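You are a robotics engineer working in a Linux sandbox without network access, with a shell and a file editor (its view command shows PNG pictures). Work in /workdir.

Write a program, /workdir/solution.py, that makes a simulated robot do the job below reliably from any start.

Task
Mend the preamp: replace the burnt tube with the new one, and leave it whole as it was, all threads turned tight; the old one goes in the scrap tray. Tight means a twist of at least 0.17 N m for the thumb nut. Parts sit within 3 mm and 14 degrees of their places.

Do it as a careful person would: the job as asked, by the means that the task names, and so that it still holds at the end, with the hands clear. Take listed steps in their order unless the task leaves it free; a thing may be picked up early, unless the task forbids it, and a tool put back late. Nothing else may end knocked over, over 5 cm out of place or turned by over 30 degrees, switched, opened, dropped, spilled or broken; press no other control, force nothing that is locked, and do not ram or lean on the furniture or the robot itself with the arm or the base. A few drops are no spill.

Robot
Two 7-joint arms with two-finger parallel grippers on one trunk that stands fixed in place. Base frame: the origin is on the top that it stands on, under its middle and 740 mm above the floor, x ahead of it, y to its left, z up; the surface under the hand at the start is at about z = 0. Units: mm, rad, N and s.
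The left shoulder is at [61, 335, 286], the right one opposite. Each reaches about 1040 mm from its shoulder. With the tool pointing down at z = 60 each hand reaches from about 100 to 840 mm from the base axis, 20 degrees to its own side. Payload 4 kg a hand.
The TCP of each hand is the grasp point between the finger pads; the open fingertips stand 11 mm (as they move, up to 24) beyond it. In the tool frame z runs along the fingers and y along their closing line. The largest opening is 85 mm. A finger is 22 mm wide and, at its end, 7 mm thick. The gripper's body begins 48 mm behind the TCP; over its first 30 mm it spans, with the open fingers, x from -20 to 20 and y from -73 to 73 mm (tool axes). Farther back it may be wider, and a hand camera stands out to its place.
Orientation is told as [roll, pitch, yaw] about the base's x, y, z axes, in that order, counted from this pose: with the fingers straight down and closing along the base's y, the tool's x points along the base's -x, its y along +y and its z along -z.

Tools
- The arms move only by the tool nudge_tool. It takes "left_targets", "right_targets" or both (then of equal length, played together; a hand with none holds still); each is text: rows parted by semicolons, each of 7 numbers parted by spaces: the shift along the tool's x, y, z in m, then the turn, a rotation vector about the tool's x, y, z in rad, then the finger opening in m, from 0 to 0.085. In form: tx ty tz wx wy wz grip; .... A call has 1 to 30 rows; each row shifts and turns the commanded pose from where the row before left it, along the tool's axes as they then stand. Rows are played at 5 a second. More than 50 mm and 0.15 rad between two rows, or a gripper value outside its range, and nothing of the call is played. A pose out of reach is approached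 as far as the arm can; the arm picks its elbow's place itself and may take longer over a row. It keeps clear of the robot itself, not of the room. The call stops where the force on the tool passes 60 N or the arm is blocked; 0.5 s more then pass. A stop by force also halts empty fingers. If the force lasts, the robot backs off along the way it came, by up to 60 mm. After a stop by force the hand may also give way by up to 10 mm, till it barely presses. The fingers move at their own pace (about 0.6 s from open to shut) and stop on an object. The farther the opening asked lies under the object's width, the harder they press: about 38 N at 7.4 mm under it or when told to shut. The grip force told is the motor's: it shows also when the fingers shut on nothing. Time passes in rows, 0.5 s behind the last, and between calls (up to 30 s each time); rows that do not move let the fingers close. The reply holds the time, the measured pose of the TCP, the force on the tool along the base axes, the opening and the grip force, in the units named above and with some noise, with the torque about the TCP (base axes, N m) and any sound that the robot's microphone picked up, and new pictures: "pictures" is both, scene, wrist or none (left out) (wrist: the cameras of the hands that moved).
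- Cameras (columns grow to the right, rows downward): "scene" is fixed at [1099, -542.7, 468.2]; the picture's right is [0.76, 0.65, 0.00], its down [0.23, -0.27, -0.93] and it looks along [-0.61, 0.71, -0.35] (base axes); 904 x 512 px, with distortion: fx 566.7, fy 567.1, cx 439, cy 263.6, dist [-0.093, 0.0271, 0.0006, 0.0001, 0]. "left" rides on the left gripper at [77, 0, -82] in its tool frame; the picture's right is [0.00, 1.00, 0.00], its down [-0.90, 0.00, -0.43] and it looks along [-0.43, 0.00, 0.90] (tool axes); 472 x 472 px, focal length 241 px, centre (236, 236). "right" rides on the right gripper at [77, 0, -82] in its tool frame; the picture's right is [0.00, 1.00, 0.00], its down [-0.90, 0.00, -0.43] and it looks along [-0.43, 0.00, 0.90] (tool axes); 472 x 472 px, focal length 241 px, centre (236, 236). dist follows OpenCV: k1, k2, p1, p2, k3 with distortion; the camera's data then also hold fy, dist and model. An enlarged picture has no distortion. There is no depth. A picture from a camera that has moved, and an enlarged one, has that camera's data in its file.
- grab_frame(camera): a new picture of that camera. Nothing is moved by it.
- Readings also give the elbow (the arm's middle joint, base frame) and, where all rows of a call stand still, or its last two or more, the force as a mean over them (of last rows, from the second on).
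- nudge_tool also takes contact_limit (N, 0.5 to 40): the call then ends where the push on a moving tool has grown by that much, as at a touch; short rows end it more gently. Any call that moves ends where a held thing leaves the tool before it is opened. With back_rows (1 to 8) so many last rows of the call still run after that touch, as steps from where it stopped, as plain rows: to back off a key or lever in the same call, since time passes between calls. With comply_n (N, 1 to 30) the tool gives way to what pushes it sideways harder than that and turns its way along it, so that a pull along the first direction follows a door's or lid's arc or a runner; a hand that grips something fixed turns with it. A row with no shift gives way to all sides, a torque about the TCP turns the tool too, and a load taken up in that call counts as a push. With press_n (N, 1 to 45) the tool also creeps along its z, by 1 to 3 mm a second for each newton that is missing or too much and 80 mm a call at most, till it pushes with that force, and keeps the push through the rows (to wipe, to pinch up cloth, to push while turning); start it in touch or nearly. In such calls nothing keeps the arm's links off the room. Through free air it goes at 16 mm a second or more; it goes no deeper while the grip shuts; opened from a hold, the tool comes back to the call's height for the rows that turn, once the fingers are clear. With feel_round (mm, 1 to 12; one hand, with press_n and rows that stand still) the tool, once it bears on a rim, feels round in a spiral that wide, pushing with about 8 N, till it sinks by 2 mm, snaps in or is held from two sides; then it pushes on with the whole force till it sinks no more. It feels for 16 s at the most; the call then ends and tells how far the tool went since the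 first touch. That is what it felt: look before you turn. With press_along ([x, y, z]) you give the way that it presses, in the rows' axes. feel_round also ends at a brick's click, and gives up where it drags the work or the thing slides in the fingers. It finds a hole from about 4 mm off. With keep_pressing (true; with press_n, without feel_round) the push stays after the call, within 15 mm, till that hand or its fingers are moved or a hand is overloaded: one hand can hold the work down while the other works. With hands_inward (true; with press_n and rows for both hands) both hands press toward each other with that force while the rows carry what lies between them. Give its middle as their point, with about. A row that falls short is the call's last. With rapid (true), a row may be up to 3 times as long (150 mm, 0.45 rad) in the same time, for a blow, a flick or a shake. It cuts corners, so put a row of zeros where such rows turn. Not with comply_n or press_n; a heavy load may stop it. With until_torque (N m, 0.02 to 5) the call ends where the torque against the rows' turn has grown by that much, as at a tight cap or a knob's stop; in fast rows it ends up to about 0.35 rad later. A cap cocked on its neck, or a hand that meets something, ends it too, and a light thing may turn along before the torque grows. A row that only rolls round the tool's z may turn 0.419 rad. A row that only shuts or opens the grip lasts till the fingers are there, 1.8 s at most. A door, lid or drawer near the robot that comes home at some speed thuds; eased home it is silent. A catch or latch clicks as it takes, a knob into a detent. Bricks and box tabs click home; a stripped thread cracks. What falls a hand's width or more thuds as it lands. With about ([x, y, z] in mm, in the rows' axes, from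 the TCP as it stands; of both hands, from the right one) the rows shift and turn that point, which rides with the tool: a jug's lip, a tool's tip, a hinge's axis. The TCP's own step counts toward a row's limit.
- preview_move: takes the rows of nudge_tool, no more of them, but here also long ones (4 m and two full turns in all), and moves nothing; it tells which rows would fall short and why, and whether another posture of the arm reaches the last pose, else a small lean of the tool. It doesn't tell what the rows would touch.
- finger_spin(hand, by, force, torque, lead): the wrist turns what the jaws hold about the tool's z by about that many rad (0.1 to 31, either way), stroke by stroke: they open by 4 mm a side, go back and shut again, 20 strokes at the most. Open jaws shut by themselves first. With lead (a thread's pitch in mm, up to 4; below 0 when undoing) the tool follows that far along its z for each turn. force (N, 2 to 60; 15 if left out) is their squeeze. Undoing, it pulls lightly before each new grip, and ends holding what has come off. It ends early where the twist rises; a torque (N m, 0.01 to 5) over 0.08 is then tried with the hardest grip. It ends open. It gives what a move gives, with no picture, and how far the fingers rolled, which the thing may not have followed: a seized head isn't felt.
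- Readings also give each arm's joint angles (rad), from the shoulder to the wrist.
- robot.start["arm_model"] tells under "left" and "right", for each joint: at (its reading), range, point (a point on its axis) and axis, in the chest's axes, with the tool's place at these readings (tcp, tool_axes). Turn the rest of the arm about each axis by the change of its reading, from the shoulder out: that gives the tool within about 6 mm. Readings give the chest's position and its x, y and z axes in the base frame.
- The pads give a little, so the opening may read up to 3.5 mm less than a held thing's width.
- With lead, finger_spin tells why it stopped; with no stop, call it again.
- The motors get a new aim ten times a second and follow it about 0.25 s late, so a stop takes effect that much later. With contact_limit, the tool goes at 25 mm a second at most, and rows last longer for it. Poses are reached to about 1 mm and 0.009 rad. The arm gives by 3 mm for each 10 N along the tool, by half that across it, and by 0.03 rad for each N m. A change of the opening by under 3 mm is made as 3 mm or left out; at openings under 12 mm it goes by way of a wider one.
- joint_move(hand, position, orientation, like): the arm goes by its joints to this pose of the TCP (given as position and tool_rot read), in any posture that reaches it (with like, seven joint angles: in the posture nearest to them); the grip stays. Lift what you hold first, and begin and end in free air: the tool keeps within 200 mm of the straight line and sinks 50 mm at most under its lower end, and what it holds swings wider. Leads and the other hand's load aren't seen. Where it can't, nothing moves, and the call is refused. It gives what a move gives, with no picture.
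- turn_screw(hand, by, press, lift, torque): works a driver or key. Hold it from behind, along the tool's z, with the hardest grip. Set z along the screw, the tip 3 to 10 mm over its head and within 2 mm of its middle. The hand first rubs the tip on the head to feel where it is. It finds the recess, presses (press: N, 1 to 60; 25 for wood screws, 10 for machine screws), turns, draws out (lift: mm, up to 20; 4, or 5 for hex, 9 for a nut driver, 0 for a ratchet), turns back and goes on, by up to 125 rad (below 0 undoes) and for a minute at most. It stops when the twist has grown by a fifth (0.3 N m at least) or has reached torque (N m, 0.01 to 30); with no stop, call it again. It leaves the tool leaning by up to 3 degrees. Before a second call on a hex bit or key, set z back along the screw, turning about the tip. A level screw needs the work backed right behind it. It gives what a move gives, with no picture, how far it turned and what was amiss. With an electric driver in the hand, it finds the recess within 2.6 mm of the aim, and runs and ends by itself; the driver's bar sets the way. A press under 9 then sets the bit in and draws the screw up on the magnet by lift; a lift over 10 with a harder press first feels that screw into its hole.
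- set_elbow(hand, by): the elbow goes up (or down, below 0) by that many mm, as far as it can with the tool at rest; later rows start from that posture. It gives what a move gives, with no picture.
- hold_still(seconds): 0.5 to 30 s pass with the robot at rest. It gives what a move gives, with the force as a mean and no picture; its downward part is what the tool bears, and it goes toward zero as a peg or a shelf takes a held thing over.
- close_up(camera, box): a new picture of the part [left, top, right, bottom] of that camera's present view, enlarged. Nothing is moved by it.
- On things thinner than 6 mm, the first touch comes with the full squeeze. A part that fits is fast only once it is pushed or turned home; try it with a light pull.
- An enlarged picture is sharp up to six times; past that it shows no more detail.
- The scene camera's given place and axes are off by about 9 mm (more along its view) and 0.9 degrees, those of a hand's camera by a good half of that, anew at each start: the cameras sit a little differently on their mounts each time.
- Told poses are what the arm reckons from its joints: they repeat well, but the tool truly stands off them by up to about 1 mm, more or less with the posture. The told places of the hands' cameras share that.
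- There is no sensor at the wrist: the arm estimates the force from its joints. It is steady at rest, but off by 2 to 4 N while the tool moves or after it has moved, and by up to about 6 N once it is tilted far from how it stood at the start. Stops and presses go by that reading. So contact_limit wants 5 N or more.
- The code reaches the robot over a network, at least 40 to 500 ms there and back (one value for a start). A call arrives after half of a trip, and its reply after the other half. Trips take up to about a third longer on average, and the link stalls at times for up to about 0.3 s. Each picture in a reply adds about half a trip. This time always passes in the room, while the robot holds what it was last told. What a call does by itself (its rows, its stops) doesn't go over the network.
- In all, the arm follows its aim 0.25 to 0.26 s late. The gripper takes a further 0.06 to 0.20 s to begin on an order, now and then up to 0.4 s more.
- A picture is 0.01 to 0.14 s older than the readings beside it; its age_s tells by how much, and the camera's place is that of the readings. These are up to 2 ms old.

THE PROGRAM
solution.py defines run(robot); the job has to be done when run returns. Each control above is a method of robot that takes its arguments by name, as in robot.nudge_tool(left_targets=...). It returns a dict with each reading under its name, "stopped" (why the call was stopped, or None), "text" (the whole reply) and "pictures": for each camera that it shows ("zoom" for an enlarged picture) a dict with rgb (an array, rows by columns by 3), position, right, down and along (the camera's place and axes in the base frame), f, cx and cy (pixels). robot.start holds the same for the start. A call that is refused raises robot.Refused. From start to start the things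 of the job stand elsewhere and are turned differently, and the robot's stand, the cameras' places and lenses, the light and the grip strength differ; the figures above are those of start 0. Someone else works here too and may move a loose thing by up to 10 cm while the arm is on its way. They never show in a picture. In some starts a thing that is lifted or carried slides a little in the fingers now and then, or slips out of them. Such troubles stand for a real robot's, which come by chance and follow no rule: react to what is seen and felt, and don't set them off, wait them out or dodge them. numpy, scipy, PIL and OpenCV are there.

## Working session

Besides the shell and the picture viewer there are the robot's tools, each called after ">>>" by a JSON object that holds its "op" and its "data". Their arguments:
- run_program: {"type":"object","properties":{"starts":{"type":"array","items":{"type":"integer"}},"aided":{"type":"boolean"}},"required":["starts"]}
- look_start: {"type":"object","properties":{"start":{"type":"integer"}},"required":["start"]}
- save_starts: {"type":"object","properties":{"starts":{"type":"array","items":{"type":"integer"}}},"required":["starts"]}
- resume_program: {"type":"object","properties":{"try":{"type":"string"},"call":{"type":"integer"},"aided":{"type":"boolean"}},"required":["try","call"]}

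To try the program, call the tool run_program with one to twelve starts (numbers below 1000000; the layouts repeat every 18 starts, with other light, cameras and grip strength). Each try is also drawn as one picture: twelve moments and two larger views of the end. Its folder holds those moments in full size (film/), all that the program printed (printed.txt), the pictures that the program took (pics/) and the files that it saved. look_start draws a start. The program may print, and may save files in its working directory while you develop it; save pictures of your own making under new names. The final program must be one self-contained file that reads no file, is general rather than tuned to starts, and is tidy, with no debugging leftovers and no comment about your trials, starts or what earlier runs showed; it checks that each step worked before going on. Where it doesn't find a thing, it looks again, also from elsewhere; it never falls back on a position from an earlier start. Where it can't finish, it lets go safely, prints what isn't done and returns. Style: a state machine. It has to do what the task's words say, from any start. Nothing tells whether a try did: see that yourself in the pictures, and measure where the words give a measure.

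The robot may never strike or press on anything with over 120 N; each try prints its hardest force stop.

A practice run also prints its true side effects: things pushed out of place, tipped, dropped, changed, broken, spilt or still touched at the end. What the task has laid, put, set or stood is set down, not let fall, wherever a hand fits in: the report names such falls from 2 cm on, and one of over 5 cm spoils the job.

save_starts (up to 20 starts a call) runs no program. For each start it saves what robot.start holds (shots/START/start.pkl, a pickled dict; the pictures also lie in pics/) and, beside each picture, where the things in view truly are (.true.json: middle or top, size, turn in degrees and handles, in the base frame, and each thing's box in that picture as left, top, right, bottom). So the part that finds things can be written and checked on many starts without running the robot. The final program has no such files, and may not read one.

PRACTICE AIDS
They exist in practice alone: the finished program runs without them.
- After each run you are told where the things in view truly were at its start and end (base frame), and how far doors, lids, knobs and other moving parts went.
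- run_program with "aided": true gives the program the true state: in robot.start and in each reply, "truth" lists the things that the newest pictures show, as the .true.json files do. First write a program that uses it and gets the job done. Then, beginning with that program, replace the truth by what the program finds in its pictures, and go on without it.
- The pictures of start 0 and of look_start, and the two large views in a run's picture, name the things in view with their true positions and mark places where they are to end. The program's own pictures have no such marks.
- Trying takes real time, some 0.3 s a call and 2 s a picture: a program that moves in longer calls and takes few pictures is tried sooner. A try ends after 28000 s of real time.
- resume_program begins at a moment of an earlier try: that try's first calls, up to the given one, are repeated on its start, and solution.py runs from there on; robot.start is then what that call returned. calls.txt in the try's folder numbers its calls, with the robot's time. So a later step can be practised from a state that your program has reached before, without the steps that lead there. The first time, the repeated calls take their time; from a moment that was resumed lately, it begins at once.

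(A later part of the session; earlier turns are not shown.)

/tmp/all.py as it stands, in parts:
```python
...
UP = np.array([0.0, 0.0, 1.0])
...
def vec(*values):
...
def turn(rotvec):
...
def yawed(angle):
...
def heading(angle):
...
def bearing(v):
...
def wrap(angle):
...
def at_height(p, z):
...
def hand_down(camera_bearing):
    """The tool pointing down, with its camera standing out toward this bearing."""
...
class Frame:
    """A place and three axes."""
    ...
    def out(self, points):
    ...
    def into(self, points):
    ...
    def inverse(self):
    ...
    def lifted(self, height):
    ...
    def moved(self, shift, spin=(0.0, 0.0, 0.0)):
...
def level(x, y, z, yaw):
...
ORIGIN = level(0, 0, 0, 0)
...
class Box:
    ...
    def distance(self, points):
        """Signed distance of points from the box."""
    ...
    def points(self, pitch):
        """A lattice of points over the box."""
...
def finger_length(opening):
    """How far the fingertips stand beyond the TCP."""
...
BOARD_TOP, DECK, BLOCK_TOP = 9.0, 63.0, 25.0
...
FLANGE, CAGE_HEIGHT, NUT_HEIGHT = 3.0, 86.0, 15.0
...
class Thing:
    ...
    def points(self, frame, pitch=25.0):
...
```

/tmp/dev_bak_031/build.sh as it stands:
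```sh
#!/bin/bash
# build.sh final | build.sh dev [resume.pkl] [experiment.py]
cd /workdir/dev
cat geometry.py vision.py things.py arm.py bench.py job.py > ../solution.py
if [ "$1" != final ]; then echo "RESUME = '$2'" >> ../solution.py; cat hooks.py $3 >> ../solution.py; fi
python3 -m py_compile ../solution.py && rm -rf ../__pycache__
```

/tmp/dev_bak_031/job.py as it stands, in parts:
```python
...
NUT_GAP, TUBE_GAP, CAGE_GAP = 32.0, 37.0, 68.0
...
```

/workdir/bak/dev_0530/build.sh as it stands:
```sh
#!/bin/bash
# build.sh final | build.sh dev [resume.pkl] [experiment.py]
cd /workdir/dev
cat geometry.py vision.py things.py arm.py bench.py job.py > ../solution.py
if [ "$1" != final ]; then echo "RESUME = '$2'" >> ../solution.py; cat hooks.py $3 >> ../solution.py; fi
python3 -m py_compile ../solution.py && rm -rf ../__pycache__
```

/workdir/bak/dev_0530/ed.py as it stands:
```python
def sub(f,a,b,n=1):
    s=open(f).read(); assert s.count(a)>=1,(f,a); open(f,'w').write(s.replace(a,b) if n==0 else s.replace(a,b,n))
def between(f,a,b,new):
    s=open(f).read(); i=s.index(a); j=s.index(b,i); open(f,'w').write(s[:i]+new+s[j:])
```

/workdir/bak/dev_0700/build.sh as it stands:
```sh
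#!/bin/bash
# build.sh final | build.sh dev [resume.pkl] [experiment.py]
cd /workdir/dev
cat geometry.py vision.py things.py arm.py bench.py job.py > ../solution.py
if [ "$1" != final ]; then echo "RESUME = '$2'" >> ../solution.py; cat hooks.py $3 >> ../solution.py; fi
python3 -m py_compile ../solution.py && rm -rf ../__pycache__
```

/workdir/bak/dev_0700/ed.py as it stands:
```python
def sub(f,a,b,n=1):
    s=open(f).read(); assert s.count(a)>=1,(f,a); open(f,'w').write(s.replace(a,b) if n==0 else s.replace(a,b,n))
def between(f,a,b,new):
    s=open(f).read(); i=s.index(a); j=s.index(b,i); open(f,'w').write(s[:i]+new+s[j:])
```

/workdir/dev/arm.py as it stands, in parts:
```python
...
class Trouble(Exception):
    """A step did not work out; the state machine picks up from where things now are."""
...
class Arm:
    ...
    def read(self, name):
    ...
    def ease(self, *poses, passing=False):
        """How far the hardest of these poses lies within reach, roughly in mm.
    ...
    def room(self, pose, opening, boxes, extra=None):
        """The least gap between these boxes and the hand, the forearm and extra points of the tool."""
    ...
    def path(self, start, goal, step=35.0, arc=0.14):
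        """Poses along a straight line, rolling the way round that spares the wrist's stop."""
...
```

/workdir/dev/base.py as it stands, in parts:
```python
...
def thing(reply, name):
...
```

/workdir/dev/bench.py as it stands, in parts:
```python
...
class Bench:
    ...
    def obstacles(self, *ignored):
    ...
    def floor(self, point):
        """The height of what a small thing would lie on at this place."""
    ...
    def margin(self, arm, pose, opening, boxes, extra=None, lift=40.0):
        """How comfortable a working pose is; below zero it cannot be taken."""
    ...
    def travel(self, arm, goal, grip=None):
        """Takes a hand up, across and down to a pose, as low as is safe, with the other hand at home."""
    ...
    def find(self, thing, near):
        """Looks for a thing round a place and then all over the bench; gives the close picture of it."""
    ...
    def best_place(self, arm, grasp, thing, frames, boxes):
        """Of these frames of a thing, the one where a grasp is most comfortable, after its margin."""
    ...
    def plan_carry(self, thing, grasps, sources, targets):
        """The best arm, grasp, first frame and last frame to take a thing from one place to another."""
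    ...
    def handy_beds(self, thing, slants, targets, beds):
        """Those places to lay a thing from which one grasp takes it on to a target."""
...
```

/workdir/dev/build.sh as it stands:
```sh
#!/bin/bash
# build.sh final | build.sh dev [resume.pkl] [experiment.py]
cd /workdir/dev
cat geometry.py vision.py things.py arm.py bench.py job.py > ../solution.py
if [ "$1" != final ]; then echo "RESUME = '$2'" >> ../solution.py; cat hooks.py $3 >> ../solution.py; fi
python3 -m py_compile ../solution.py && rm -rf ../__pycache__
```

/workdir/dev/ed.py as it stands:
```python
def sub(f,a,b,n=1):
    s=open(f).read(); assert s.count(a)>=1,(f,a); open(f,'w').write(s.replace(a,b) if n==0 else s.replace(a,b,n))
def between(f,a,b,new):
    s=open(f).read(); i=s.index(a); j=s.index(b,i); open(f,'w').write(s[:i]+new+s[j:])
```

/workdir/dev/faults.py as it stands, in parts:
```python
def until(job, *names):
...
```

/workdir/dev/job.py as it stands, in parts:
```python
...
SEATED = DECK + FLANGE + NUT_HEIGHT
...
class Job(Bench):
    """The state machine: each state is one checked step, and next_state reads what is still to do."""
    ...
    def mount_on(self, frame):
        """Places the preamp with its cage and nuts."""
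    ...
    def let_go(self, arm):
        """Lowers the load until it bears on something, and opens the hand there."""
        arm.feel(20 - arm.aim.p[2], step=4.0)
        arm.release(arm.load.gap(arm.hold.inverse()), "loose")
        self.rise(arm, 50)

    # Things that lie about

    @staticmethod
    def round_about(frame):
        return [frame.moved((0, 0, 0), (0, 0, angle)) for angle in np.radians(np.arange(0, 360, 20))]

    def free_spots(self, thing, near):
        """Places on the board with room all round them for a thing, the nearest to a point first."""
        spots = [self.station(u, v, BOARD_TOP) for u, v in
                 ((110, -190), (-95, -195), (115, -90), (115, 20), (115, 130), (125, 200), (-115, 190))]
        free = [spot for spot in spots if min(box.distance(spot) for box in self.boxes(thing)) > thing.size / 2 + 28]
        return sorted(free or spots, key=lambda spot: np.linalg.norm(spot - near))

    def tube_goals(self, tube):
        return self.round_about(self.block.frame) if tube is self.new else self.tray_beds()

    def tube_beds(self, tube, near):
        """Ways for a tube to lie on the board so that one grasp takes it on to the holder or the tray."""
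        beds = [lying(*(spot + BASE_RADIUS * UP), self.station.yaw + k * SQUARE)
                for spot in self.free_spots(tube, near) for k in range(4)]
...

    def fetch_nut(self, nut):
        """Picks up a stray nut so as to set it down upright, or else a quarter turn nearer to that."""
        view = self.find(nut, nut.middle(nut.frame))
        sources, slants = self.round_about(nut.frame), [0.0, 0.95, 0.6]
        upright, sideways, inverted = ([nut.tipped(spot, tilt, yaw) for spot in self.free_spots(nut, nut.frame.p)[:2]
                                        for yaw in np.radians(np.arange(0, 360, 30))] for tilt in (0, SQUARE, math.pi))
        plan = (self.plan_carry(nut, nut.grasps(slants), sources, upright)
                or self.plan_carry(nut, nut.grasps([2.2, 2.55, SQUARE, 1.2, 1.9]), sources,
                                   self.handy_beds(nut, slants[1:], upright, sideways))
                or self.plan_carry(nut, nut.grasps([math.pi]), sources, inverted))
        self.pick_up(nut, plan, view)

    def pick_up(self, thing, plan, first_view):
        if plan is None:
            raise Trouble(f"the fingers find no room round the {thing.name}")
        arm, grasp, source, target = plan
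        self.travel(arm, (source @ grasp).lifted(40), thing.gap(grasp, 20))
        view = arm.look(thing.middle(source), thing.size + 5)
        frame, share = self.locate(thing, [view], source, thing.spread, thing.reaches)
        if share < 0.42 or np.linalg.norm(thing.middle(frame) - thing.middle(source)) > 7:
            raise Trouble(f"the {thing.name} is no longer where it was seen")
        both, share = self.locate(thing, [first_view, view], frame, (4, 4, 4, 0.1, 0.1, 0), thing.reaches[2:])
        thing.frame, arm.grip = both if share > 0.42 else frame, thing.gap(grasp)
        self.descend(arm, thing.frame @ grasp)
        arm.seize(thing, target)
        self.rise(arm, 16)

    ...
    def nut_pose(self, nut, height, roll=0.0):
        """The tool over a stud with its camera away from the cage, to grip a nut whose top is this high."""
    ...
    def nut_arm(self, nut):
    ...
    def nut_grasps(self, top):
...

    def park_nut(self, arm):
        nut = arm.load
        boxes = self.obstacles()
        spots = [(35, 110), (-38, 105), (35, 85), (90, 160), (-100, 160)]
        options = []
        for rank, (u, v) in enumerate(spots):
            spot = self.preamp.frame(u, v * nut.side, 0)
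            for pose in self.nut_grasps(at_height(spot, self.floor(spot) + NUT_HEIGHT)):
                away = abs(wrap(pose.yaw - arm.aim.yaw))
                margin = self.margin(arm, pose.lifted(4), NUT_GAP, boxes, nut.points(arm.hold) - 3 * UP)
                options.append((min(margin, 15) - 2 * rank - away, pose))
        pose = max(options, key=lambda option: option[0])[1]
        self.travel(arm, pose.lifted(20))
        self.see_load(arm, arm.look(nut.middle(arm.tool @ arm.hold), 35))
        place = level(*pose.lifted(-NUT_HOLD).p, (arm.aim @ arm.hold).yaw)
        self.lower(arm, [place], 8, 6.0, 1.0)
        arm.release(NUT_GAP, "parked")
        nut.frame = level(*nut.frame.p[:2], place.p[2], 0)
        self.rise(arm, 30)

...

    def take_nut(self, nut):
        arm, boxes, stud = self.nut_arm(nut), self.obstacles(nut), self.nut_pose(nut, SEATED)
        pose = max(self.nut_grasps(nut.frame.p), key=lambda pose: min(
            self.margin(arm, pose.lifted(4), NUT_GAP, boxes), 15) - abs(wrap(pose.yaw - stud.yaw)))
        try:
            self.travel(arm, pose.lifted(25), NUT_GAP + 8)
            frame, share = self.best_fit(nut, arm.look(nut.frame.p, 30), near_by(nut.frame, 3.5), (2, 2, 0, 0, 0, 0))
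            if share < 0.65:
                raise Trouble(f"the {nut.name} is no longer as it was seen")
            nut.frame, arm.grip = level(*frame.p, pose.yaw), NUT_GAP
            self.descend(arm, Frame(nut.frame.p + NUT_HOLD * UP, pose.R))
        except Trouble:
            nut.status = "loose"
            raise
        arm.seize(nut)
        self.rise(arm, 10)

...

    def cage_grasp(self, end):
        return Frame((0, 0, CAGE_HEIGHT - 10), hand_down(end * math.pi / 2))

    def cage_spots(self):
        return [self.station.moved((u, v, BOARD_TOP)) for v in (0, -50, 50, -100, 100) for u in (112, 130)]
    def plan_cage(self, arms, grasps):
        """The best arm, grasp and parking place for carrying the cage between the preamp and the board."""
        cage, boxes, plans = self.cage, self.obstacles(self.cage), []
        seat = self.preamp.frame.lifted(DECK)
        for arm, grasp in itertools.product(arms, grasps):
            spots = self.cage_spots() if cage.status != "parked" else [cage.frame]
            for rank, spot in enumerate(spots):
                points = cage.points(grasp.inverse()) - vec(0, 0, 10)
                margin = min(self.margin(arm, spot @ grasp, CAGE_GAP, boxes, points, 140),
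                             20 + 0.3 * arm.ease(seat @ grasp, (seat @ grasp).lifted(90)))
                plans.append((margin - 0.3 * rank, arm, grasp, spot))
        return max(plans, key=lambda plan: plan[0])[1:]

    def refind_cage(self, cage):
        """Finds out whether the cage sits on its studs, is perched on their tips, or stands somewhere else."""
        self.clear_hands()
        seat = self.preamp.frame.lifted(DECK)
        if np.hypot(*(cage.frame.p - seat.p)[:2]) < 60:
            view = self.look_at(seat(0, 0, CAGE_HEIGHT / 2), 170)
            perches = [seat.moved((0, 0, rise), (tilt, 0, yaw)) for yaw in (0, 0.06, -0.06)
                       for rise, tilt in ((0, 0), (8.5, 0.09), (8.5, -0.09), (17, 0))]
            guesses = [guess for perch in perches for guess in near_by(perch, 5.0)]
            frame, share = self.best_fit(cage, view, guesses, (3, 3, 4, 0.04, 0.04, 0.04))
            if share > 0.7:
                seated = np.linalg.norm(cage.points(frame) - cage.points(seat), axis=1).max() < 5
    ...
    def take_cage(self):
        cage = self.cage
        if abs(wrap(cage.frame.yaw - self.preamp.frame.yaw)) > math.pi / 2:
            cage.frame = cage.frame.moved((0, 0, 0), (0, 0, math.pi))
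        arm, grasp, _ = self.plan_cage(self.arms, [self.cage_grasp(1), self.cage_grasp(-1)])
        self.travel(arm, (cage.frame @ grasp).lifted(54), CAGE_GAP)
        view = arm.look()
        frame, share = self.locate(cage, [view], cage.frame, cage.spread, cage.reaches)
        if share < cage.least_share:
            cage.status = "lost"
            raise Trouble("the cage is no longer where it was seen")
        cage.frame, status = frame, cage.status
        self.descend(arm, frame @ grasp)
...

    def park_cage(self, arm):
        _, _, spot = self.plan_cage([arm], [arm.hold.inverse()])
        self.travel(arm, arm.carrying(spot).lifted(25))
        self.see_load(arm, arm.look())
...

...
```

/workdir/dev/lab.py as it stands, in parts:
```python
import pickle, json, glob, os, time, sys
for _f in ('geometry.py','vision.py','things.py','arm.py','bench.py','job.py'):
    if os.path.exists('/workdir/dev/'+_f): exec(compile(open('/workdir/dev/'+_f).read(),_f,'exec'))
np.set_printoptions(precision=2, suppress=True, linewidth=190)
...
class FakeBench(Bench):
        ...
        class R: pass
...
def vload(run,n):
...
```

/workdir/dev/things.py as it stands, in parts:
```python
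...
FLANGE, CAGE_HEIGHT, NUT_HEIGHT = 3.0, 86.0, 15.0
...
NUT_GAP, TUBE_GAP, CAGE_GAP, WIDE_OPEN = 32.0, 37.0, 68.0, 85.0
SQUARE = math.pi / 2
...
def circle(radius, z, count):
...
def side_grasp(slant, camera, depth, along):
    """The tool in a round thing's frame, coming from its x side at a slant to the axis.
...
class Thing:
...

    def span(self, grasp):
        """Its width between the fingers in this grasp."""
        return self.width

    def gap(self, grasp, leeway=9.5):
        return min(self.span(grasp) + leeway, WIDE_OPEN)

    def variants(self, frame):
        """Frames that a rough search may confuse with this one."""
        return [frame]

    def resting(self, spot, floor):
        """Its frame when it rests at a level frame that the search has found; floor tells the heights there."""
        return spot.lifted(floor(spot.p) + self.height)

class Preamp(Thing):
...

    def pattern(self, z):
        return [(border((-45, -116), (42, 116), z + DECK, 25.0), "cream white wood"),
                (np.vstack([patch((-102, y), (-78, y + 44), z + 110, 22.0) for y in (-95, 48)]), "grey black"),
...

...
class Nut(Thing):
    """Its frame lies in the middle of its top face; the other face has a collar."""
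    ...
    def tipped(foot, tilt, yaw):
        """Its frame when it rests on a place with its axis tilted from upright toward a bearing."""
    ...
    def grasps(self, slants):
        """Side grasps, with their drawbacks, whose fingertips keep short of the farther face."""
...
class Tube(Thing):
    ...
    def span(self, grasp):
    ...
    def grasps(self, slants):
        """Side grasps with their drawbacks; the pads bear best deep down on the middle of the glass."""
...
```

View /tmp/a.png

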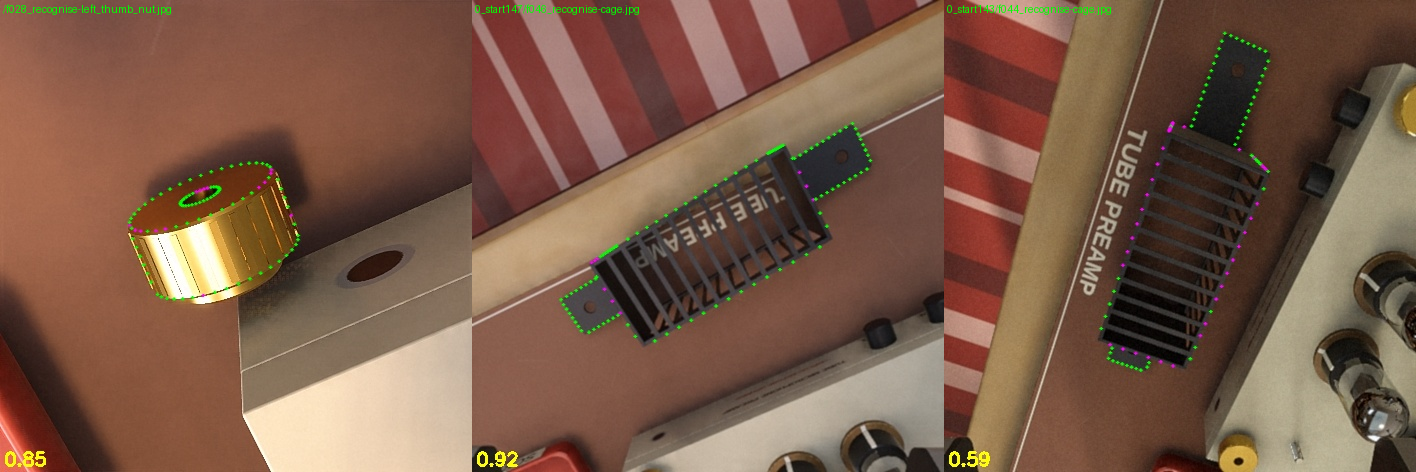

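```bash
cd /workdir/dev; cat > /tmp/e.py <<'E'
import sys; sys.path.insert(0,'/workdir/dev')
from ed import *
sub('things.py','''    def pattern(self, z):
        return [(circle(11.0''','''    @staticmethod
    def tight_grasps():
        """Grasps from all sides with the pads' very ends and edges, for a nut that lies close to something."""
        for slant, camera in itertools.product(np.linspace(0, math.pi, 16), (1, -1)):
            middle = Frame((0, 0, -6), side_grasp(slant, camera, 0, 0).R)
            for aside, beyond in itertools.product((0, 7, -7), (8, 3)):
                yield 0.5 * (abs(aside) - beyond), middle.moved((aside, 0, beyond - finger_length(Nut.width)))

    def pattern(self, z):
        return [(circle(11.0''')
between('job.py','''    def fetch_nut''','''    def pick_up''','''    def plan_nut(self, nut):
        """How to stand a stray nut upright, or turn it a quarter nearer to that, or at least get it into the open."""
        sources, slants = self.round_about(nut.frame), [0.0, 0.95, 0.6]
        spots = [spot for spot in self.free_spots(nut, nut.frame.p) if self.nut_grasp(nut, spot + NUT_HEIGHT * UP)]
        upright, sideways, inverted = ([nut.tipped(spot, tilt, yaw) for spot in spots[:2]
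                                        for yaw in np.radians(np.arange(0, 360, 30))] for tilt in (0, SQUARE, math.pi))
        return (self.plan_carry(nut, nut.grasps(slants), sources, upright)
                or self.plan_carry(nut, nut.grasps([2.2, 2.55, SQUARE, 1.2, 1.9]), sources,
                                   self.handy_beds(nut, slants[1:], upright, sideways))
                or self.plan_carry(nut, nut.tight_grasps(), sources, (upright + sideways + inverted)[::2]))

    def fetch_nut(self, nut):
        view = self.find(nut, nut.middle(nut.frame))
        self.pick_up(nut, self.plan_nut(nut), view)

''')
sub('job.py','''    def park_nut(self''','''    def nut_grasp(self, nut, top):
        """The best grasp on an upright nut by the arm that works its stud; None if there is no room for one."""
        arm, boxes, yaw = self.nut_arm(nut), self.obstacles(nut), self.nut_pose(nut, SEATED).yaw
        margins = {pose: self.margin(arm, pose.lifted(4), NUT_GAP, boxes) for pose in self.nut_grasps(top)}
        return max((pose for pose in margins if margins[pose] >= 0), default=None,
                   key=lambda pose: min(margins[pose], 15) - abs(wrap(pose.yaw - yaw)))

    def park_nut(self''')
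between('job.py','''    def take_nut(self''','''            self.travel(arm, pose.lifted(25), NUT_GAP + 8)''','''    def take_nut(self, nut):
        arm, pose = self.nut_arm(nut), self.nut_grasp(nut, nut.frame.p)
        try:
            if pose is None:
                raise Trouble(f"the {nut.name} cannot be taken from above where it is")
''')
E
python3 /tmp/e.py; cat > t24.py <<'E'
exec(open('/workdir/dev/lab.py').read())
rng=np.random.default_rng(int(sys.argv[1])); C=collections.Counter()
v,b=vload('040_start74',9); b.__class__=Job
for k in range(int(sys.argv[2])):
    S=[level(555,rng.choice([-40,10,60,110]),0,0),level(505,rng.choice([10,60]),0,0),level(456,46,0,math.pi/4)][k%3]
    b.station=S; b.mount_on(S); b.block.frame=S.moved((5,-200,25)); b.tray.frame=S.moved((5,215,13),(0,0,math.pi/2))
    b.new.frame=b.block.frame if rng.random()<.5 else None; b.new.status='standing'
    t=b.nuts[rng.integers(2)]; t.status='loose'
    while True:
        u,w=rng.uniform(-70,110),t.side*rng.uniform(30,190)
        p=S(u,w,0); tilt=rng.choice([0,SQUARE,SQUARE,math.pi]); yaw=rng.uniform(0,6.28)
        t.frame=t.tipped(at_height(p,b.floor(p)),tilt,yaw)
        P=np.vstack([t.frame.out(circle(r,z,16)) for r,z in ((12.3,-0.3),(12.3,-11.7),(8,-14.7),(5,-0.3))])
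        B=b.obstacles(t)[3:]
        if all(box.distance(P).min()>-0.1 for box in B):
            Q=P[P[:,2]>P[:,2].min()+5]; gap=min(min(box.distance(P+vec(*d,0.5)).min() for d in ((6,0),(-6,0),(0,6),(0,-6))) for box in B)
            if gap<0 or rng.random()<0.1: break
    t0=time.time(); calls=[0]; pc=Job.plan_carry
    def cnt(*a): calls[0]+=1; return pc(b,*a)
    b.plan_carry=cnt
    r='take' if tilt==0 and b.nut_grasp(t,t.frame.p) else ['','up','side','tight'][calls[0]] if b.plan_nut(t) else 'none'
    del b.plan_carry
    C[r]+=1; t.status='tight'
    if r in('none',): print(r,S.p[:2],round(S.yaw,1),round(u),round(w),'z',round(b.floor(p)),'tilt',round(tilt,1),'axis',round(math.degrees(wrap(bearing(t.frame.R[:,2])-S.yaw))),'%.0fs'%(time.time()-t0),flush=True)
print(C)
E
(timeout 550 python3 t24.py 1 70 > /tmp/o1 2>&1 &) ; time timeout 550 python3 t24.py 2 70; sleep 5; cat /tmp/o1
```

```text
none [505.  60.] 0.0 -39 59 z 63 tilt 1.6 axis -143 4s
none [505.  60.] 0.0 32 184 z 13 tilt 3.1 axis -94 3s
none [456.  46.] 0.8 -58 163 z 9 tilt 3.1 axis -59 4s
none [555. 110.] 0.0 -56 149 z 9 tilt 1.6 axis -108 4s
none [456.  46.] 0.8 -37 -148 z 9 tilt 1.6 axis 63 4s
none [555. -40.] 0.0 -48 94 z 63 tilt 1.6 axis 31 3s
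none [505.  60.] 0.0 -28 -67 z 63 tilt 1.6 axis 90 3s
none [456.  46.] 0.8 58 139 z 9 tilt 3.1 axis 121 3s
none [505.  10.] 0.0 -45 66 z 63 tilt 1.6 axis 40 3s
none [456.  46.] 0.8 -37 82 z 63 tilt 1.6 axis -154 4s
none [505.  10.] 0.0 65 62 z 9 tilt 1.6 axis -103 3s
none [456.  46.] 0.8 81 -116 z 9 tilt 1.6 axis -143 3s
none [505.  10.] 0.0 -39 47 z 63 tilt 1.6 axis -127 4s
none [456.  46.] 0.8 -49 -109 z 63 tilt 1.6 axis -91 3s
none [555.  60.] 0.0 22 171 z 13 tilt 3.1 axis -97 3s
none [456.  46.] 0.8 -48 -101 z 63 tilt 0.0 axis -45 3s
none [555.  60.] 0.0 -58 155 z 9 tilt 3.1 axis 166 3s
none [456.  46.] 0.8 37 176 z 13 tilt 1.6 axis 12 4s
none [505.  60.] 0.0 -46 43 z 63 tilt 1.6 axis 103 4s
none [456.  46.] 0.8 -46 -140 z 9 tilt 1.6 axis 50 4s
none [555.  10.] 0.0 -28 64 z 63 tilt 1.6 axis 86 4s
none [456.  46.] 0.8 -29 134 z 9 tilt 1.6 axis -95 3s
none [555. 110.] 0.0 46 137 z 9 tilt 0.0 axis 0 3s
Counter({'none': 23, 'tight': 16, 'side': 13, 'take': 11, 'up': 7})
none [456.  46.] 0.8 66 54 z 9 tilt 1.6 axis -110 3s
none [456.  46.] 0.8 61 135 z 9 tilt 1.6 axis 110 3s
none [456.  46.] 0.8 -47 66 z 63 tilt 1.6 axis 157 4s
none [555. 110.] 0.0 -22 76 z 63 tilt 1.6 axis -93 3s
none [456.  46.] 0.8 -46 92 z 63 tilt 1.6 axis 77 3s
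none [555.  10.] 0.0 -64 159 z 9 tilt 1.6 axis -77 3s
none [505.  60.] 0.0 -41 34 z 63 tilt 1.6 axis 24 3s
none [456.  46.] 0.8 -25 94 z 63 tilt 1.6 axis -64 3s
none [505.  60.] 0.0 40 36 z 63 tilt 1.6 axis 76 4s
none [555. 110.] 0.0 72 110 z 9 tilt 1.6 axis 81 3s
none [505.  60.] 0.0 -26 77 z 63 tilt 0.0 axis 0 3s
none [456.  46.] 0.8 -46 107 z 63 tilt 1.6 axis 84 3s
none [456.  46.] 0.8 -59 164 z 9 tilt 3.1 axis -104 4s
none [505.  10.] 0.0 -27 -83 z 63 tilt 1.6 axis -1 3s
none [555. -40.] 0.0 66 37 z 9 tilt 1.6 axis 75 3s
none [505.  60.] 0.0 -28 -95 z 63 tilt 1.6 axis 99 3s
none [555. -40.] 0.0 -26 172 z 13 tilt 3.1 axis -52 3s
none [505.  10.] 0.0 -27 -143 z 9 tilt 1.6 axis -158 3s
none [505.  60.] 0.0 -28 175 z 13 tilt 3.1 axis 101 3s
none [555. 110.] 0.0 -43 -41 z 63 tilt 1.6 axis -115 3s
none [456.  46.] 0.8 -7 -148 z 9 tilt 1.6 axis -7 3s
none [555. -40.] 0.0 80 -70 z 9 tilt 1.6 axis 153 4s
none [456.  46.] 0.8 -48 34 z 63 tilt 0.0 axis -45 4s
Counter({'none': 23, 'side': 19, 'tight': 15, 'take': 7, 'up': 6})
real	2m26.340s
user	2m25.200s
sys	0m0.075s
```

```bash
cd /workdir/dev; cat > /tmp/e.py <<'E'
import sys; sys.path.insert(0,'/workdir/dev')
from ed import *
between('things.py','''    @staticmethod
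    def tight_grasps''','''    def pattern(self, z):
        return [(circle(11.0''','''    def span(self, grasp):
        axial = min(abs(grasp.R[2, 1]), 1.0)
        return NUT_HEIGHT if axial > 0.99 else self.width * math.sqrt(1 - axial ** 2) + 11 * axial

    def tight_grasps(self):
        """Grasps from all sides with the pads' ends and edges, for a nut that lies close to something."""
        for slant, camera in itertools.product(np.linspace(0, math.pi, 17), (1, -1)):
            twists = (0, 0.45, -0.45, 0.85, -0.85, SQUARE) if math.sin(slant) > 0.8 else (0,)
            for twist, aside, beyond in itertools.product(twists, (0, 7, -7), (8, 3)):
                middle = Frame((0, 0, -6.5), side_grasp(SQUARE, camera, 0, 0).R @ yawed(twist))
                grasp = middle.moved((0, 0, 0), (0, slant - SQUARE, 0)).moved((aside, 0, beyond - 23.5))
                yield 0.5 * (abs(aside) - beyond) + 2 * abs(math.sin(2 * twist)), grasp

''')
sub('t24.py','''    if r in('none',): print(''','''    if r=='none':
        B=b.obstacles(t); best=max(((b.best_place(a,g,t,b.round_about(t.frame),B),a,g) for a in b.arms for _,g in t.tight_grasps()),key=lambda e:e[0][0]); (m,src),a,g=best
        pose=(src@g).lifted(1); rooms=[a.room(pose,t.gap(g),[x]) for x in B]
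        print('   best source %.1f'%m,a.side,'ease %.0f'%a.ease(pose,pose.lifted(40)),'box',np.argsort(rooms)[:2],np.sort(rooms)[:2],end=' ')
    if r in('none',): print(''')
E
python3 /tmp/e.py; (timeout 570 python3 t24.py 1 70 > /tmp/o1 2>&1 &) ; time timeout 560 python3 t24.py 2 70; sleep 10; cat /tmp/o1
```

```text
   best source -3.0 right ease 67 box [12  3] [-0.74 -0.64] none [505.  60.] 0.0 -39 59 z 63 tilt 1.6 axis -143 18s
   best source -2.7 left ease 85 box [10  7] [-0.68 -0.5 ] none [505.  60.] 0.0 32 184 z 13 tilt 3.1 axis -94 16s
   best source -7.9 right ease 90 box [11  7] [-1.98 -0.24] none [456.  46.] 0.8 -58 163 z 9 tilt 3.1 axis -59 20s
   best source -0.6 left ease 116 box [3 4] [-0.14  0.49] none [555. -40.] 0.0 -48 94 z 63 tilt 1.6 axis 31 18s
   best source -4.3 right ease 109 box [ 4 13] [-1.07 -0.24] none [505.  60.] 0.0 -28 -67 z 63 tilt 1.6 axis 90 19s
   best source -4.7 right ease 72 box [3 8] [-1.18 -0.32] none [456.  46.] 0.8 58 139 z 9 tilt 3.1 axis 121 20s
   best source -1.2 right ease 29 box [3 4] [-0.3   1.05] none [505.  10.] 0.0 -45 66 z 63 tilt 1.6 axis 40 20s
   best source -10.9 right ease 97 box [ 4 12] [-2.74 -2.51] none [505.  10.] 0.0 -39 47 z 63 tilt 1.6 axis -127 18s
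   best source -6.4 left ease 103 box [8 3] [-1.59  1.75] none [555.  60.] 0.0 22 171 z 13 tilt 3.1 axis -97 16s
   best source -5.3 right ease 58 box [ 4 12] [-1.32  0.12] none [456.  46.] 0.8 -48 -101 z 63 tilt 0.0 axis -45 19s
   best source -5.9 left ease 60 box [ 8 11] [-1.48 -0.51] none [555.  60.] 0.0 -58 155 z 9 tilt 3.1 axis 166 20s
   best source -3.3 right ease 93 box [10  8] [-0.81 -0.66] none [456.  46.] 0.8 37 176 z 13 tilt 1.6 axis 12 18s
   best source -13.5 left ease 67 box [ 4 12] [-3.36 -3.01] none [505.  60.] 0.0 -46 43 z 63 tilt 1.6 axis 103 19s
   best source -5.4 right ease 18 box [ 4 12] [-1.36 -0.44] none [555.  10.] 0.0 -28 64 z 63 tilt 1.6 axis 86 19s
   best source -7.7 right ease 127 box [11  8] [-1.92 -1.92] none [456.  46.] 0.8 -29 134 z 9 tilt 1.6 axis -95 20s
   best source -6.2 left ease 125 box [ 3 12] [-1.55 -0.91] none [555. 110.] 0.0 46 137 z 9 tilt 0.0 axis 0 18s
Counter({'tight': 23, 'none': 16, 'side': 13, 'take': 11, 'up': 7})
   best source -0.6 right ease 108 box [3 4] [-0.14  2.78] none [456.  46.] 0.8 -46 92 z 63 tilt 1.6 axis 77 18s
   best source -8.6 right ease 115 box [ 4 12] [-2.15 -2.05] none [505.  60.] 0.0 -41 34 z 63 tilt 1.6 axis 24 19s
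   best source -8.3 right ease 7 box [11  8] [-2.08 -0.98] none [456.  46.] 0.8 -59 164 z 9 tilt 3.1 axis -104 22s
   best source -5.5 right ease 56 box [11  8] [-1.38 -0.99] none [555. -40.] 0.0 -26 172 z 13 tilt 3.1 axis -52 18s
   best source -5.3 left ease 33 box [11  1] [-1.32 -1.16] none [505.  60.] 0.0 -28 175 z 13 tilt 3.1 axis 101 17s
   best source -14.6 right ease 100 box [12  3] [-3.64  0.03] none [555. 110.] 0.0 -43 -41 z 63 tilt 1.6 axis -115 18s
   best source -28.8 right ease 57 box [ 4 12] [-7.19  0.35] none [456.  46.] 0.8 -48 34 z 63 tilt 0.0 axis -45 19s
Counter({'tight': 31, 'side': 19, 'take': 7, 'none': 7, 'up': 6})
real	9m3.523s
user	8m59.811s
sys	0m0.082s
```

```bash
cd /workdir/dev; cat > /tmp/e.py <<'E'
import sys; sys.path.insert(0,'/workdir/dev')
from ed import *
sub('job.py','''    def cage_grasp(self, end):
        return Frame((0, 0, CAGE_HEIGHT - 10), hand_down(end * math.pi / 2))

''','')
sub('job.py','''"""The best arm, grasp and parking place for carrying the cage between the preamp and the board."""''','''"""The best margin, arm, grasp and parking place for carrying the cage between the preamp and the board."""''')
sub('job.py','''                plans.append((margin - 0.3 * rank, arm, grasp, spot))
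        return max(plans, key=lambda plan: plan[0])[1:]
''','''                plans.append((margin - 0.3 * rank, arm, grasp, spot))
        return max(plans, key=lambda plan: plan[0])

    def cage_grasp(self):
        """An arm and its grasp on the cage's top, leaning no more than the reach asks."""
        plans = []
        for lean in (0.0, 0.3, 0.55, 0.8):
            grasps = [Frame((0, 0, CAGE_HEIGHT - 10 + 10 * max(lean - 0.3, 0)), hand_down(end) @ turn((0, lean, 0)))
                      for end in (SQUARE, -SQUARE)]
            plans.append(self.plan_cage(self.arms, grasps))
            if plans[-1][0] >= 0:
                break
        return max(plans, key=lambda plan: plan[0])[1:3]
''')
sub('job.py','''        arm, grasp, _ = self.plan_cage(self.arms, [self.cage_grasp(1), self.cage_grasp(-1)])
''','''        arm, grasp = self.cage_grasp()
''')
sub('job.py','''        _, _, spot = self.plan_cage([arm], [arm.hold.inverse()])
''','''        spot = self.plan_cage([arm], [arm.hold.inverse()])[3]
''')
sub('job.py','''        self.travel(arm, (source @ grasp).lifted(40), thing.gap(grasp, 20))
''','''        above, wide = (source @ grasp).lifted(40), thing.gap(grasp, 20)
        self.travel(arm, above, wide if arm.room(above, wide, self.obstacles(thing)) > 0 else thing.gap(grasp))
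''')
E
python3 /tmp/e.py; cat > t25.py <<'E'
exec(open('/workdir/dev/lab.py').read())
rng=np.random.default_rng(int(sys.argv[1])); C=collections.Counter()
v,b=vload('040_start74',9); b.__class__=Job
for S in [level(555,y,0,0) for y in (-40,10,60,110)]+[level(505,y,0,0) for y in (10,60)]+[level(456,46,0,math.pi/4)]:
    b.station=S; b.mount_on(S); b.block.frame=S.moved((5,-200,25)); b.tray.frame=S.moved((5,215,13),(0,0,math.pi/2)); b.new.frame=b.block.frame; b.new.status='standing'
    for n in b.nuts: n.frame=S.moved((35,110*n.side,78))
    c=b.cage; c.status='fitted'
    a,g=b.cage_grasp(); m,_,_,spot=b.plan_cage([a],[g]); c.status='parked'; c.frame=spot
    a2,g2=b.cage_grasp()
    print(S.p[:2],a.side,'lean %.2f margin %.0f'%(math.acos(-g.R[2,2]),m),S.into(spot.p),'back',a2.side,'lean %.2f margin %.0f'%(math.acos(-g2.R[2,2]),b.plan_cage([a2],[g2])[0]))
    for k in range(60):
        while True:
            d=rng.uniform(30,100)*heading(rng.uniform(0,6.28)); f=Frame(spot.p+d,spot.R@yawed(rng.uniform(-.4,.4)))
            if S.into(f.p)[0]<195 and all(box.distance(c.points(f,8)+UP).min()>2 for box in b.boxes(c)): break
        c.frame=f; a,g=b.cage_grasp(); m=b.plan_cage([a],[g])[0]; lean=round(math.acos(-g.R[2,2]),2); C[lean,m>=0]+=1
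        if m<0: print('   none',S.into(f.p),'%.2f'%wrap(f.yaw-S.yaw),a.side,lean,'m %.0f ease %.0f %.0f seat %.0f'%(m,a.ease(f@g),a.ease((f@g).lifted(140)),a.ease(S.lifted(DECK)@g)))
print(sorted(C.items()))
E
time python3 t25.py 1
```

```text
[555. -40.] right lean 0.00 margin 28 [ 112. -100.    9.] back right lean 0.00 margin 30
   none [ 177.94 -158.09    9.  ] 0.13 right 0.55 m -51 ease 26 -1 seat 109
[555.  10.] left lean 0.00 margin 24 [112. 100.   9.] back left lean 0.00 margin 27
   none [ 85.76 125.85   9.  ] -0.03 right 0.8 m -1 ease 98 78 seat 119
   none [102.1  28.2   9. ] -0.30 left 0.8 m -5 ease 56 37 seat 118
[555.  60.] left lean 0.00 margin 29 [112. 100.   9.] back left lean 0.00 margin 31
   none [107.15  11.41   9.  ] 0.38 left 0.0 m -1 ease 57 20 seat 116
   none [87.9  41.81  9.  ] -0.13 left 0.8 m -3 ease 111 91 seat 116
   none [192.06 128.71   9.  ] -0.22 right 0.8 m -53 ease 14 -3 seat 120
[555. 110.] left lean 0.00 margin 31 [112. 100.   9.] back left lean 0.00 margin 33
   none [ 87.28 122.77   9.  ] 0.10 right 0.8 m -5 ease 27 9 seat 113
[505.  10.] left lean 0.00 margin 32 [112.  50.   9.] back left lean 0.00 margin 33
   none [107.87   8.81   9.  ] -0.40 left 0.8 m -5 ease 74 55 seat 107
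   none [ 88.63 127.07   9.  ] -0.02 right 0.8 m -1 ease 107 117 seat 108
   none [83.8  29.78  9.  ] -0.04 left 0.8 m -4 ease 139 109 seat 107
   none [79.56  7.43  9.  ] 0.01 left 0.8 m -2 ease 129 105 seat 107
[505.  60.] left lean 0.00 margin 33 [112.   0.   9.] back left lean 0.00 margin 33
   none [82.45 13.79  9.  ] -0.04 left 0.8 m -5 ease 138 108 seat 105
[456.  46.] left lean 0.00 margin 33 [112.   0.   9.] back left lean 0.00 margin 33
[((0.0, np.False_), 1), ((0.0, np.True_), 299), ((0.3, np.True_), 76), ((0.55, np.False_), 1), ((0.55, np.True_), 24), ((0.8, np.False_), 10), ((0.8, np.True_), 9)]
real	0m4.739s
user	0m4.831s
sys	0m0.068s
```

```bash
cd /workdir/dev; cat > /tmp/e.py <<'E'
import sys; sys.path.insert(0,'/workdir/dev')
from ed import *
between('job.py','''        seat = self.preamp.frame.lifted(DECK)
        for arm, grasp in itertools.product(arms, grasps):''','''                margin = min(self.margin(arm, spot @ grasp, CAGE_GAP''','''        seat, parked = self.preamp.frame.lifted(DECK), cage.status == "parked"
        for arm, grasp in itertools.product(arms, grasps):
            points = None if parked else grasp.into(cage.points(ORIGIN) + 10 * UP)
            for rank, spot in enumerate([cage.frame] if parked else self.cage_spots()):
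''')
E
python3 /tmp/e.py; python3 t25.py 1 | grep -v back; for s in 144 145 149; do grep -E '^c[0-9]+ t[0-9]+ take_cage' ../runs/060_start$s/log.txt; done
cat > c1.py <<'E'
def leaner(lean):
    def go(job):
        def cage_grasp(self):
            grasps = [Frame((0, 0, CAGE_HEIGHT - 10 + 10 * max(lean - 0.3, 0)), hand_down(end) @ turn((0, lean, 0))) for end in (SQUARE, -SQUARE)]
            return self.plan_cage(self.arms, grasps)[1:3]
        Job.cage_grasp = cage_grasp; _fired[0] = True; until(job, 'take_nut')
    return go
def plain(*ends):
    def go(job):
        _fired[0] = True; until(job, *ends)
    return go
E
```

```text
   none [ 177.94 -158.09    9.  ] 0.13 right 0.55 m -51 ease 26 -1 seat 109
   none [ 85.76 125.85   9.  ] -0.03 right 0.8 m -1 ease 98 78 seat 119
   none [192.06 128.71   9.  ] -0.22 right 0.8 m -53 ease 14 -3 seat 120
   none [ 87.28 122.77   9.  ] 0.10 right 0.8 m -5 ease 27 9 seat 113
   none [ 88.63 127.07   9.  ] -0.02 right 0.8 m -1 ease 107 117 seat 108
[((0.0, np.True_), 311), ((0.3, np.True_), 72), ((0.55, np.False_), 1), ((0.55, np.True_), 24), ((0.8, np.False_), 4), ((0.8, np.True_), 8)]
c113 t410 take_cage
c182 t545 take_cage
c115 t439 take_cage
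c194 t628 take_cage
c122 t452 take_cage
c195 t600 take_cage
```

```bash
cd /workdir/dev; cat >> c1.py <<'E'
CASES = {('060_start144', 182): leaner(0.55), ('060_start145', 194): leaner(0.8), ('060_start149', 195): leaner(0.3),
         ('060_start147', 195): plain('take_nut'), ('060_start148', 123): plain('take_cage')}
E
ls ../runs/060_start147/s019* ../runs/060_start148/s012*; ./build.sh dev "" "faults.py c1.py"
```

```text
../runs/060_start147/s0190.pkl
../runs/060_start147/s0195.pkl
../runs/060_start148/s0123.pkl
../runs/060_start148/s0129.pkl
```

>>> {"op": "resume_program", "data": {"try": "060_start147", "call": 195}}

```text
start 147: the program ran to its end; ended at 659 s after 48 calls; force stops 0; side effects: none; picture: runs/061_start147/film.png
truly, at the start (base frame, mm): tube cage middle [555.0, 10.0, 106.0], turned 90.0 degrees; tube middle [555.0, -15.0, 96.0], turned 90.0 degrees; tube middle [463.0, -213.0, 24.0], turned -141.0 degrees; thumb nut middle [555.0, -84.0, 73.0], turned 90.0 degrees; thumb nut middle [555.0, 104.0, 73.0], turned 90.0 degrees; burnt tube middle [555.0, 35.0, 96.0], turned 90.0 degrees; scrap tray top [560.0, 225.0, 13.0], turned 90.0 degrees; preamp leaflet middle [250.0, 20.0, 133.0], turned 90.0 degrees; tube preamp middle [527.0, 10.0, 61.0], turned 90.0 degrees
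truly, at the end (base frame, mm): tube cage middle [555.0, 11.0, 106.0], turned 90.0 degrees; tube middle [555.0, -15.0, 96.0], turned 90.0 degrees; tube middle [555.0, 35.0, 96.0], turned 91.0 degrees; thumb nut middle [590.0, -99.0, 71.0], turned 56.0 degrees; thumb nut middle [590.0, 120.0, 71.0], turned -16.0 degrees; burnt tube middle [566.0, 226.0, 28.0], turned -92.0 degrees; scrap tray top [560.0, 225.0, 13.0], turned 90.0 degrees; teal band shirt middle [351.0, 581.0, 35.0], its own corners (two of the hem, then the upper outer ends) [[291.0, 557.0, 1.0], [341.0, 604.0, 1.0], [457.0, 571.0, 1.0], [375.0, 542.0, 1.0]], the middle of its top edge [367.0, 560.0, 77.0], 17% lying open; scrap tray middle [560.0, 225.0, 20.0], turned 90.0 degrees
fit_cage: the preamp is not where it was
```

>>> {"op": "resume_program", "data": {"try": "060_start148", "call": 123}}

```text
start 148: the program ran to its end; ended at 634 s after 71 calls; force stops 0; side effects: none; picture: runs/062_start148/film.png
truly, at the start (base frame, mm): tube cage middle [555.0, -40.0, 106.0], turned 90.0 degrees; tube middle [555.0, -65.0, 96.0], turned 90.0 degrees; tube middle [507.0, -346.0, 15.0], turned -96.0 degrees; thumb nut middle [555.0, -134.0, 73.0], turned 90.0 degrees; thumb nut middle [555.0, 54.0, 73.0], turned 90.0 degrees; burnt tube middle [555.0, -15.0, 96.0], turned 90.0 degrees; scrap tray top [560.0, 175.0, 13.0], turned 90.0 degrees; scrap tray middle [560.0, 175.0, 20.0], turned 90.0 degrees; preamp leaflet middle [250.0, -30.0, 133.0], turned 90.0 degrees; tube preamp middle [527.0, -40.0, 61.0], turned 90.0 degrees; brown work board middle [560.0, -30.0, 13.0], turned 90.0 degrees
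truly, at the end (base frame, mm): tube cage middle [554.0, -42.0, 106.0], turned 89.0 degrees; tube middle [555.0, -66.0, 96.0], turned 89.0 degrees; tube middle [560.0, -240.0, 54.0], turned 45.0 degrees; thumb nut middle [588.0, -151.0, 71.0], turned 52.0 degrees; thumb nut middle [670.0, -20.0, 17.0], turned 123.0 degrees; burnt tube middle [555.0, -16.0, 96.0], turned 89.0 degrees; scrap tray top [560.0, 175.0, 13.0], turned 90.0 degrees; teal band shirt middle [351.0, 531.0, 35.0], its own corners (two of the hem, then the upper outer ends) [[291.0, 507.0, 1.0], [341.0, 554.0, 1.0], [457.0, 521.0, 1.0], [375.0, 492.0, 1.0]], the middle of its top edge [367.0, 510.0, 77.0], 17% lying open
fetch_nut: the fingers did not shut on the left thumb nut
```

>>> {"op": "resume_program", "data": {"try": "060_start144", "call": 182}}

```text
start 144: the program ran to its end; ended at 833 s after 161 calls; force stops 0; side effects: none; picture: runs/063_start144/film.png
truly, at the start (base frame, mm): tube cage middle [555.0, 10.0, 106.0], turned 90.0 degrees; tube middle [555.0, -15.0, 96.0], turned 90.0 degrees; tube middle [584.0, -240.0, 24.0], turned -90.0 degrees; thumb nut middle [555.0, -84.0, 73.0], turned 90.0 degrees; thumb nut middle [555.0, 104.0, 73.0], turned 90.0 degrees; burnt tube middle [555.0, 35.0, 96.0], turned 90.0 degrees; scrap tray top [560.0, 225.0, 13.0], turned 90.0 degrees; preamp leaflet middle [250.0, 20.0, 133.0], turned 90.0 degrees; tube preamp middle [527.0, 10.0, 61.0], turned 90.0 degrees; scrap tray middle [560.0, 225.0, 20.0], turned 90.0 degrees
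truly, at the end (base frame, mm): tube cage middle [666.0, 12.0, 52.0], turned 90.0 degrees; tube middle [555.0, -15.0, 96.0], turned 90.0 degrees; tube middle [555.0, 35.0, 96.0], turned 93.0 degrees; thumb nut middle [589.0, -100.0, 71.0], turned 56.0 degrees; thumb nut middle [590.0, 119.0, 71.0], turned -150.0 degrees; burnt tube middle [561.0, 219.0, 28.0], turned -92.0 degrees; scrap tray top [560.0, 225.0, 13.0], turned 90.0 degrees; teal band shirt middle [351.0, 581.0, 35.0], its own corners (two of the hem, then the upper outer ends) [[291.0, 557.0, 1.0], [341.0, 604.0, 1.0], [457.0, 571.0, 1.0], [375.0, 542.0, 1.0]], the middle of its top edge [367.0, 560.0, 77.0], 17% lying open; scrap tray middle [560.0, 225.0, 20.0], turned 90.0 degrees
fit_cage: the preamp is not where it was
fit_cage: the preamp is not where it was
fit_cage: the preamp is not where it was
fit_cage: the preamp is not where it was
fit_cage: the preamp is not where it was
fit_cage: the preamp is not where it was
Not done: the cage is parked, not fitted; the right thumb nut is parked, not tight; the left thumb nut is parked, not tight.
```

>>> {"op": "resume_program", "data": {"try": "060_start145", "call": 194}}

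```text
start 145: the program ran to its end; ended at 990 s after 152 calls; force stops 0; side effects: none; picture: runs/064_start145/film.png
truly, at the start (base frame, mm): tube cage middle [555.0, 60.0, 106.0], turned 90.0 degrees; tube middle [555.0, 35.0, 96.0], turned 90.0 degrees; tube middle [599.0, -233.0, 19.0], turned -156.0 degrees; thumb nut middle [555.0, -34.0, 73.0], turned 90.0 degrees; thumb nut middle [555.0, 154.0, 73.0], turned 90.0 degrees; burnt tube middle [555.0, 85.0, 96.0], turned 90.0 degrees; scrap tray top [560.0, 275.0, 13.0], turned 90.0 degrees; preamp leaflet middle [250.0, 70.0, 133.0], turned 90.0 degrees; scrap tray middle [560.0, 275.0, 20.0], turned 90.0 degrees; tube preamp middle [527.0, 60.0, 61.0], turned 90.0 degrees; brown work board middle [560.0, 70.0, 13.0], turned 90.0 degrees
truly, at the end (base frame, mm): tube cage middle [667.0, 61.0, 52.0], turned 90.0 degrees; tube middle [554.0, 35.0, 96.0], turned 90.0 degrees; tube middle [554.0, 85.0, 96.0], turned 91.0 degrees; thumb nut middle [588.0, -50.0, 71.0], turned 55.0 degrees; thumb nut middle [587.0, 169.0, 71.0], turned -16.0 degrees; burnt tube middle [562.0, 274.0, 28.0], turned -93.0 degrees; scrap tray top [560.0, 275.0, 13.0], turned 90.0 degrees; teal band shirt middle [351.0, 631.0, 35.0], its own corners (two of the hem, then the upper outer ends) [[291.0, 607.0, 1.0], [342.0, 654.0, 1.0], [457.0, 620.0, 1.0], [376.0, 592.0, 1.0]], the middle of its top edge [367.0, 610.0, 77.0], 17% lying open; scrap tray middle [560.0, 275.0, 20.0], turned 90.0 degrees
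fit_cage: the preamp is not where it was
fit_cage: the preamp is not where it was
fit_cage: the preamp is not where it was
fit_cage: the preamp is not where it was
fit_cage: the preamp is not where it was
fit_cage: the preamp is not where it was
Not done: the cage is parked, not fitted; the right thumb nut is parked, not tight; the left thumb nut is parked, not tight.
```

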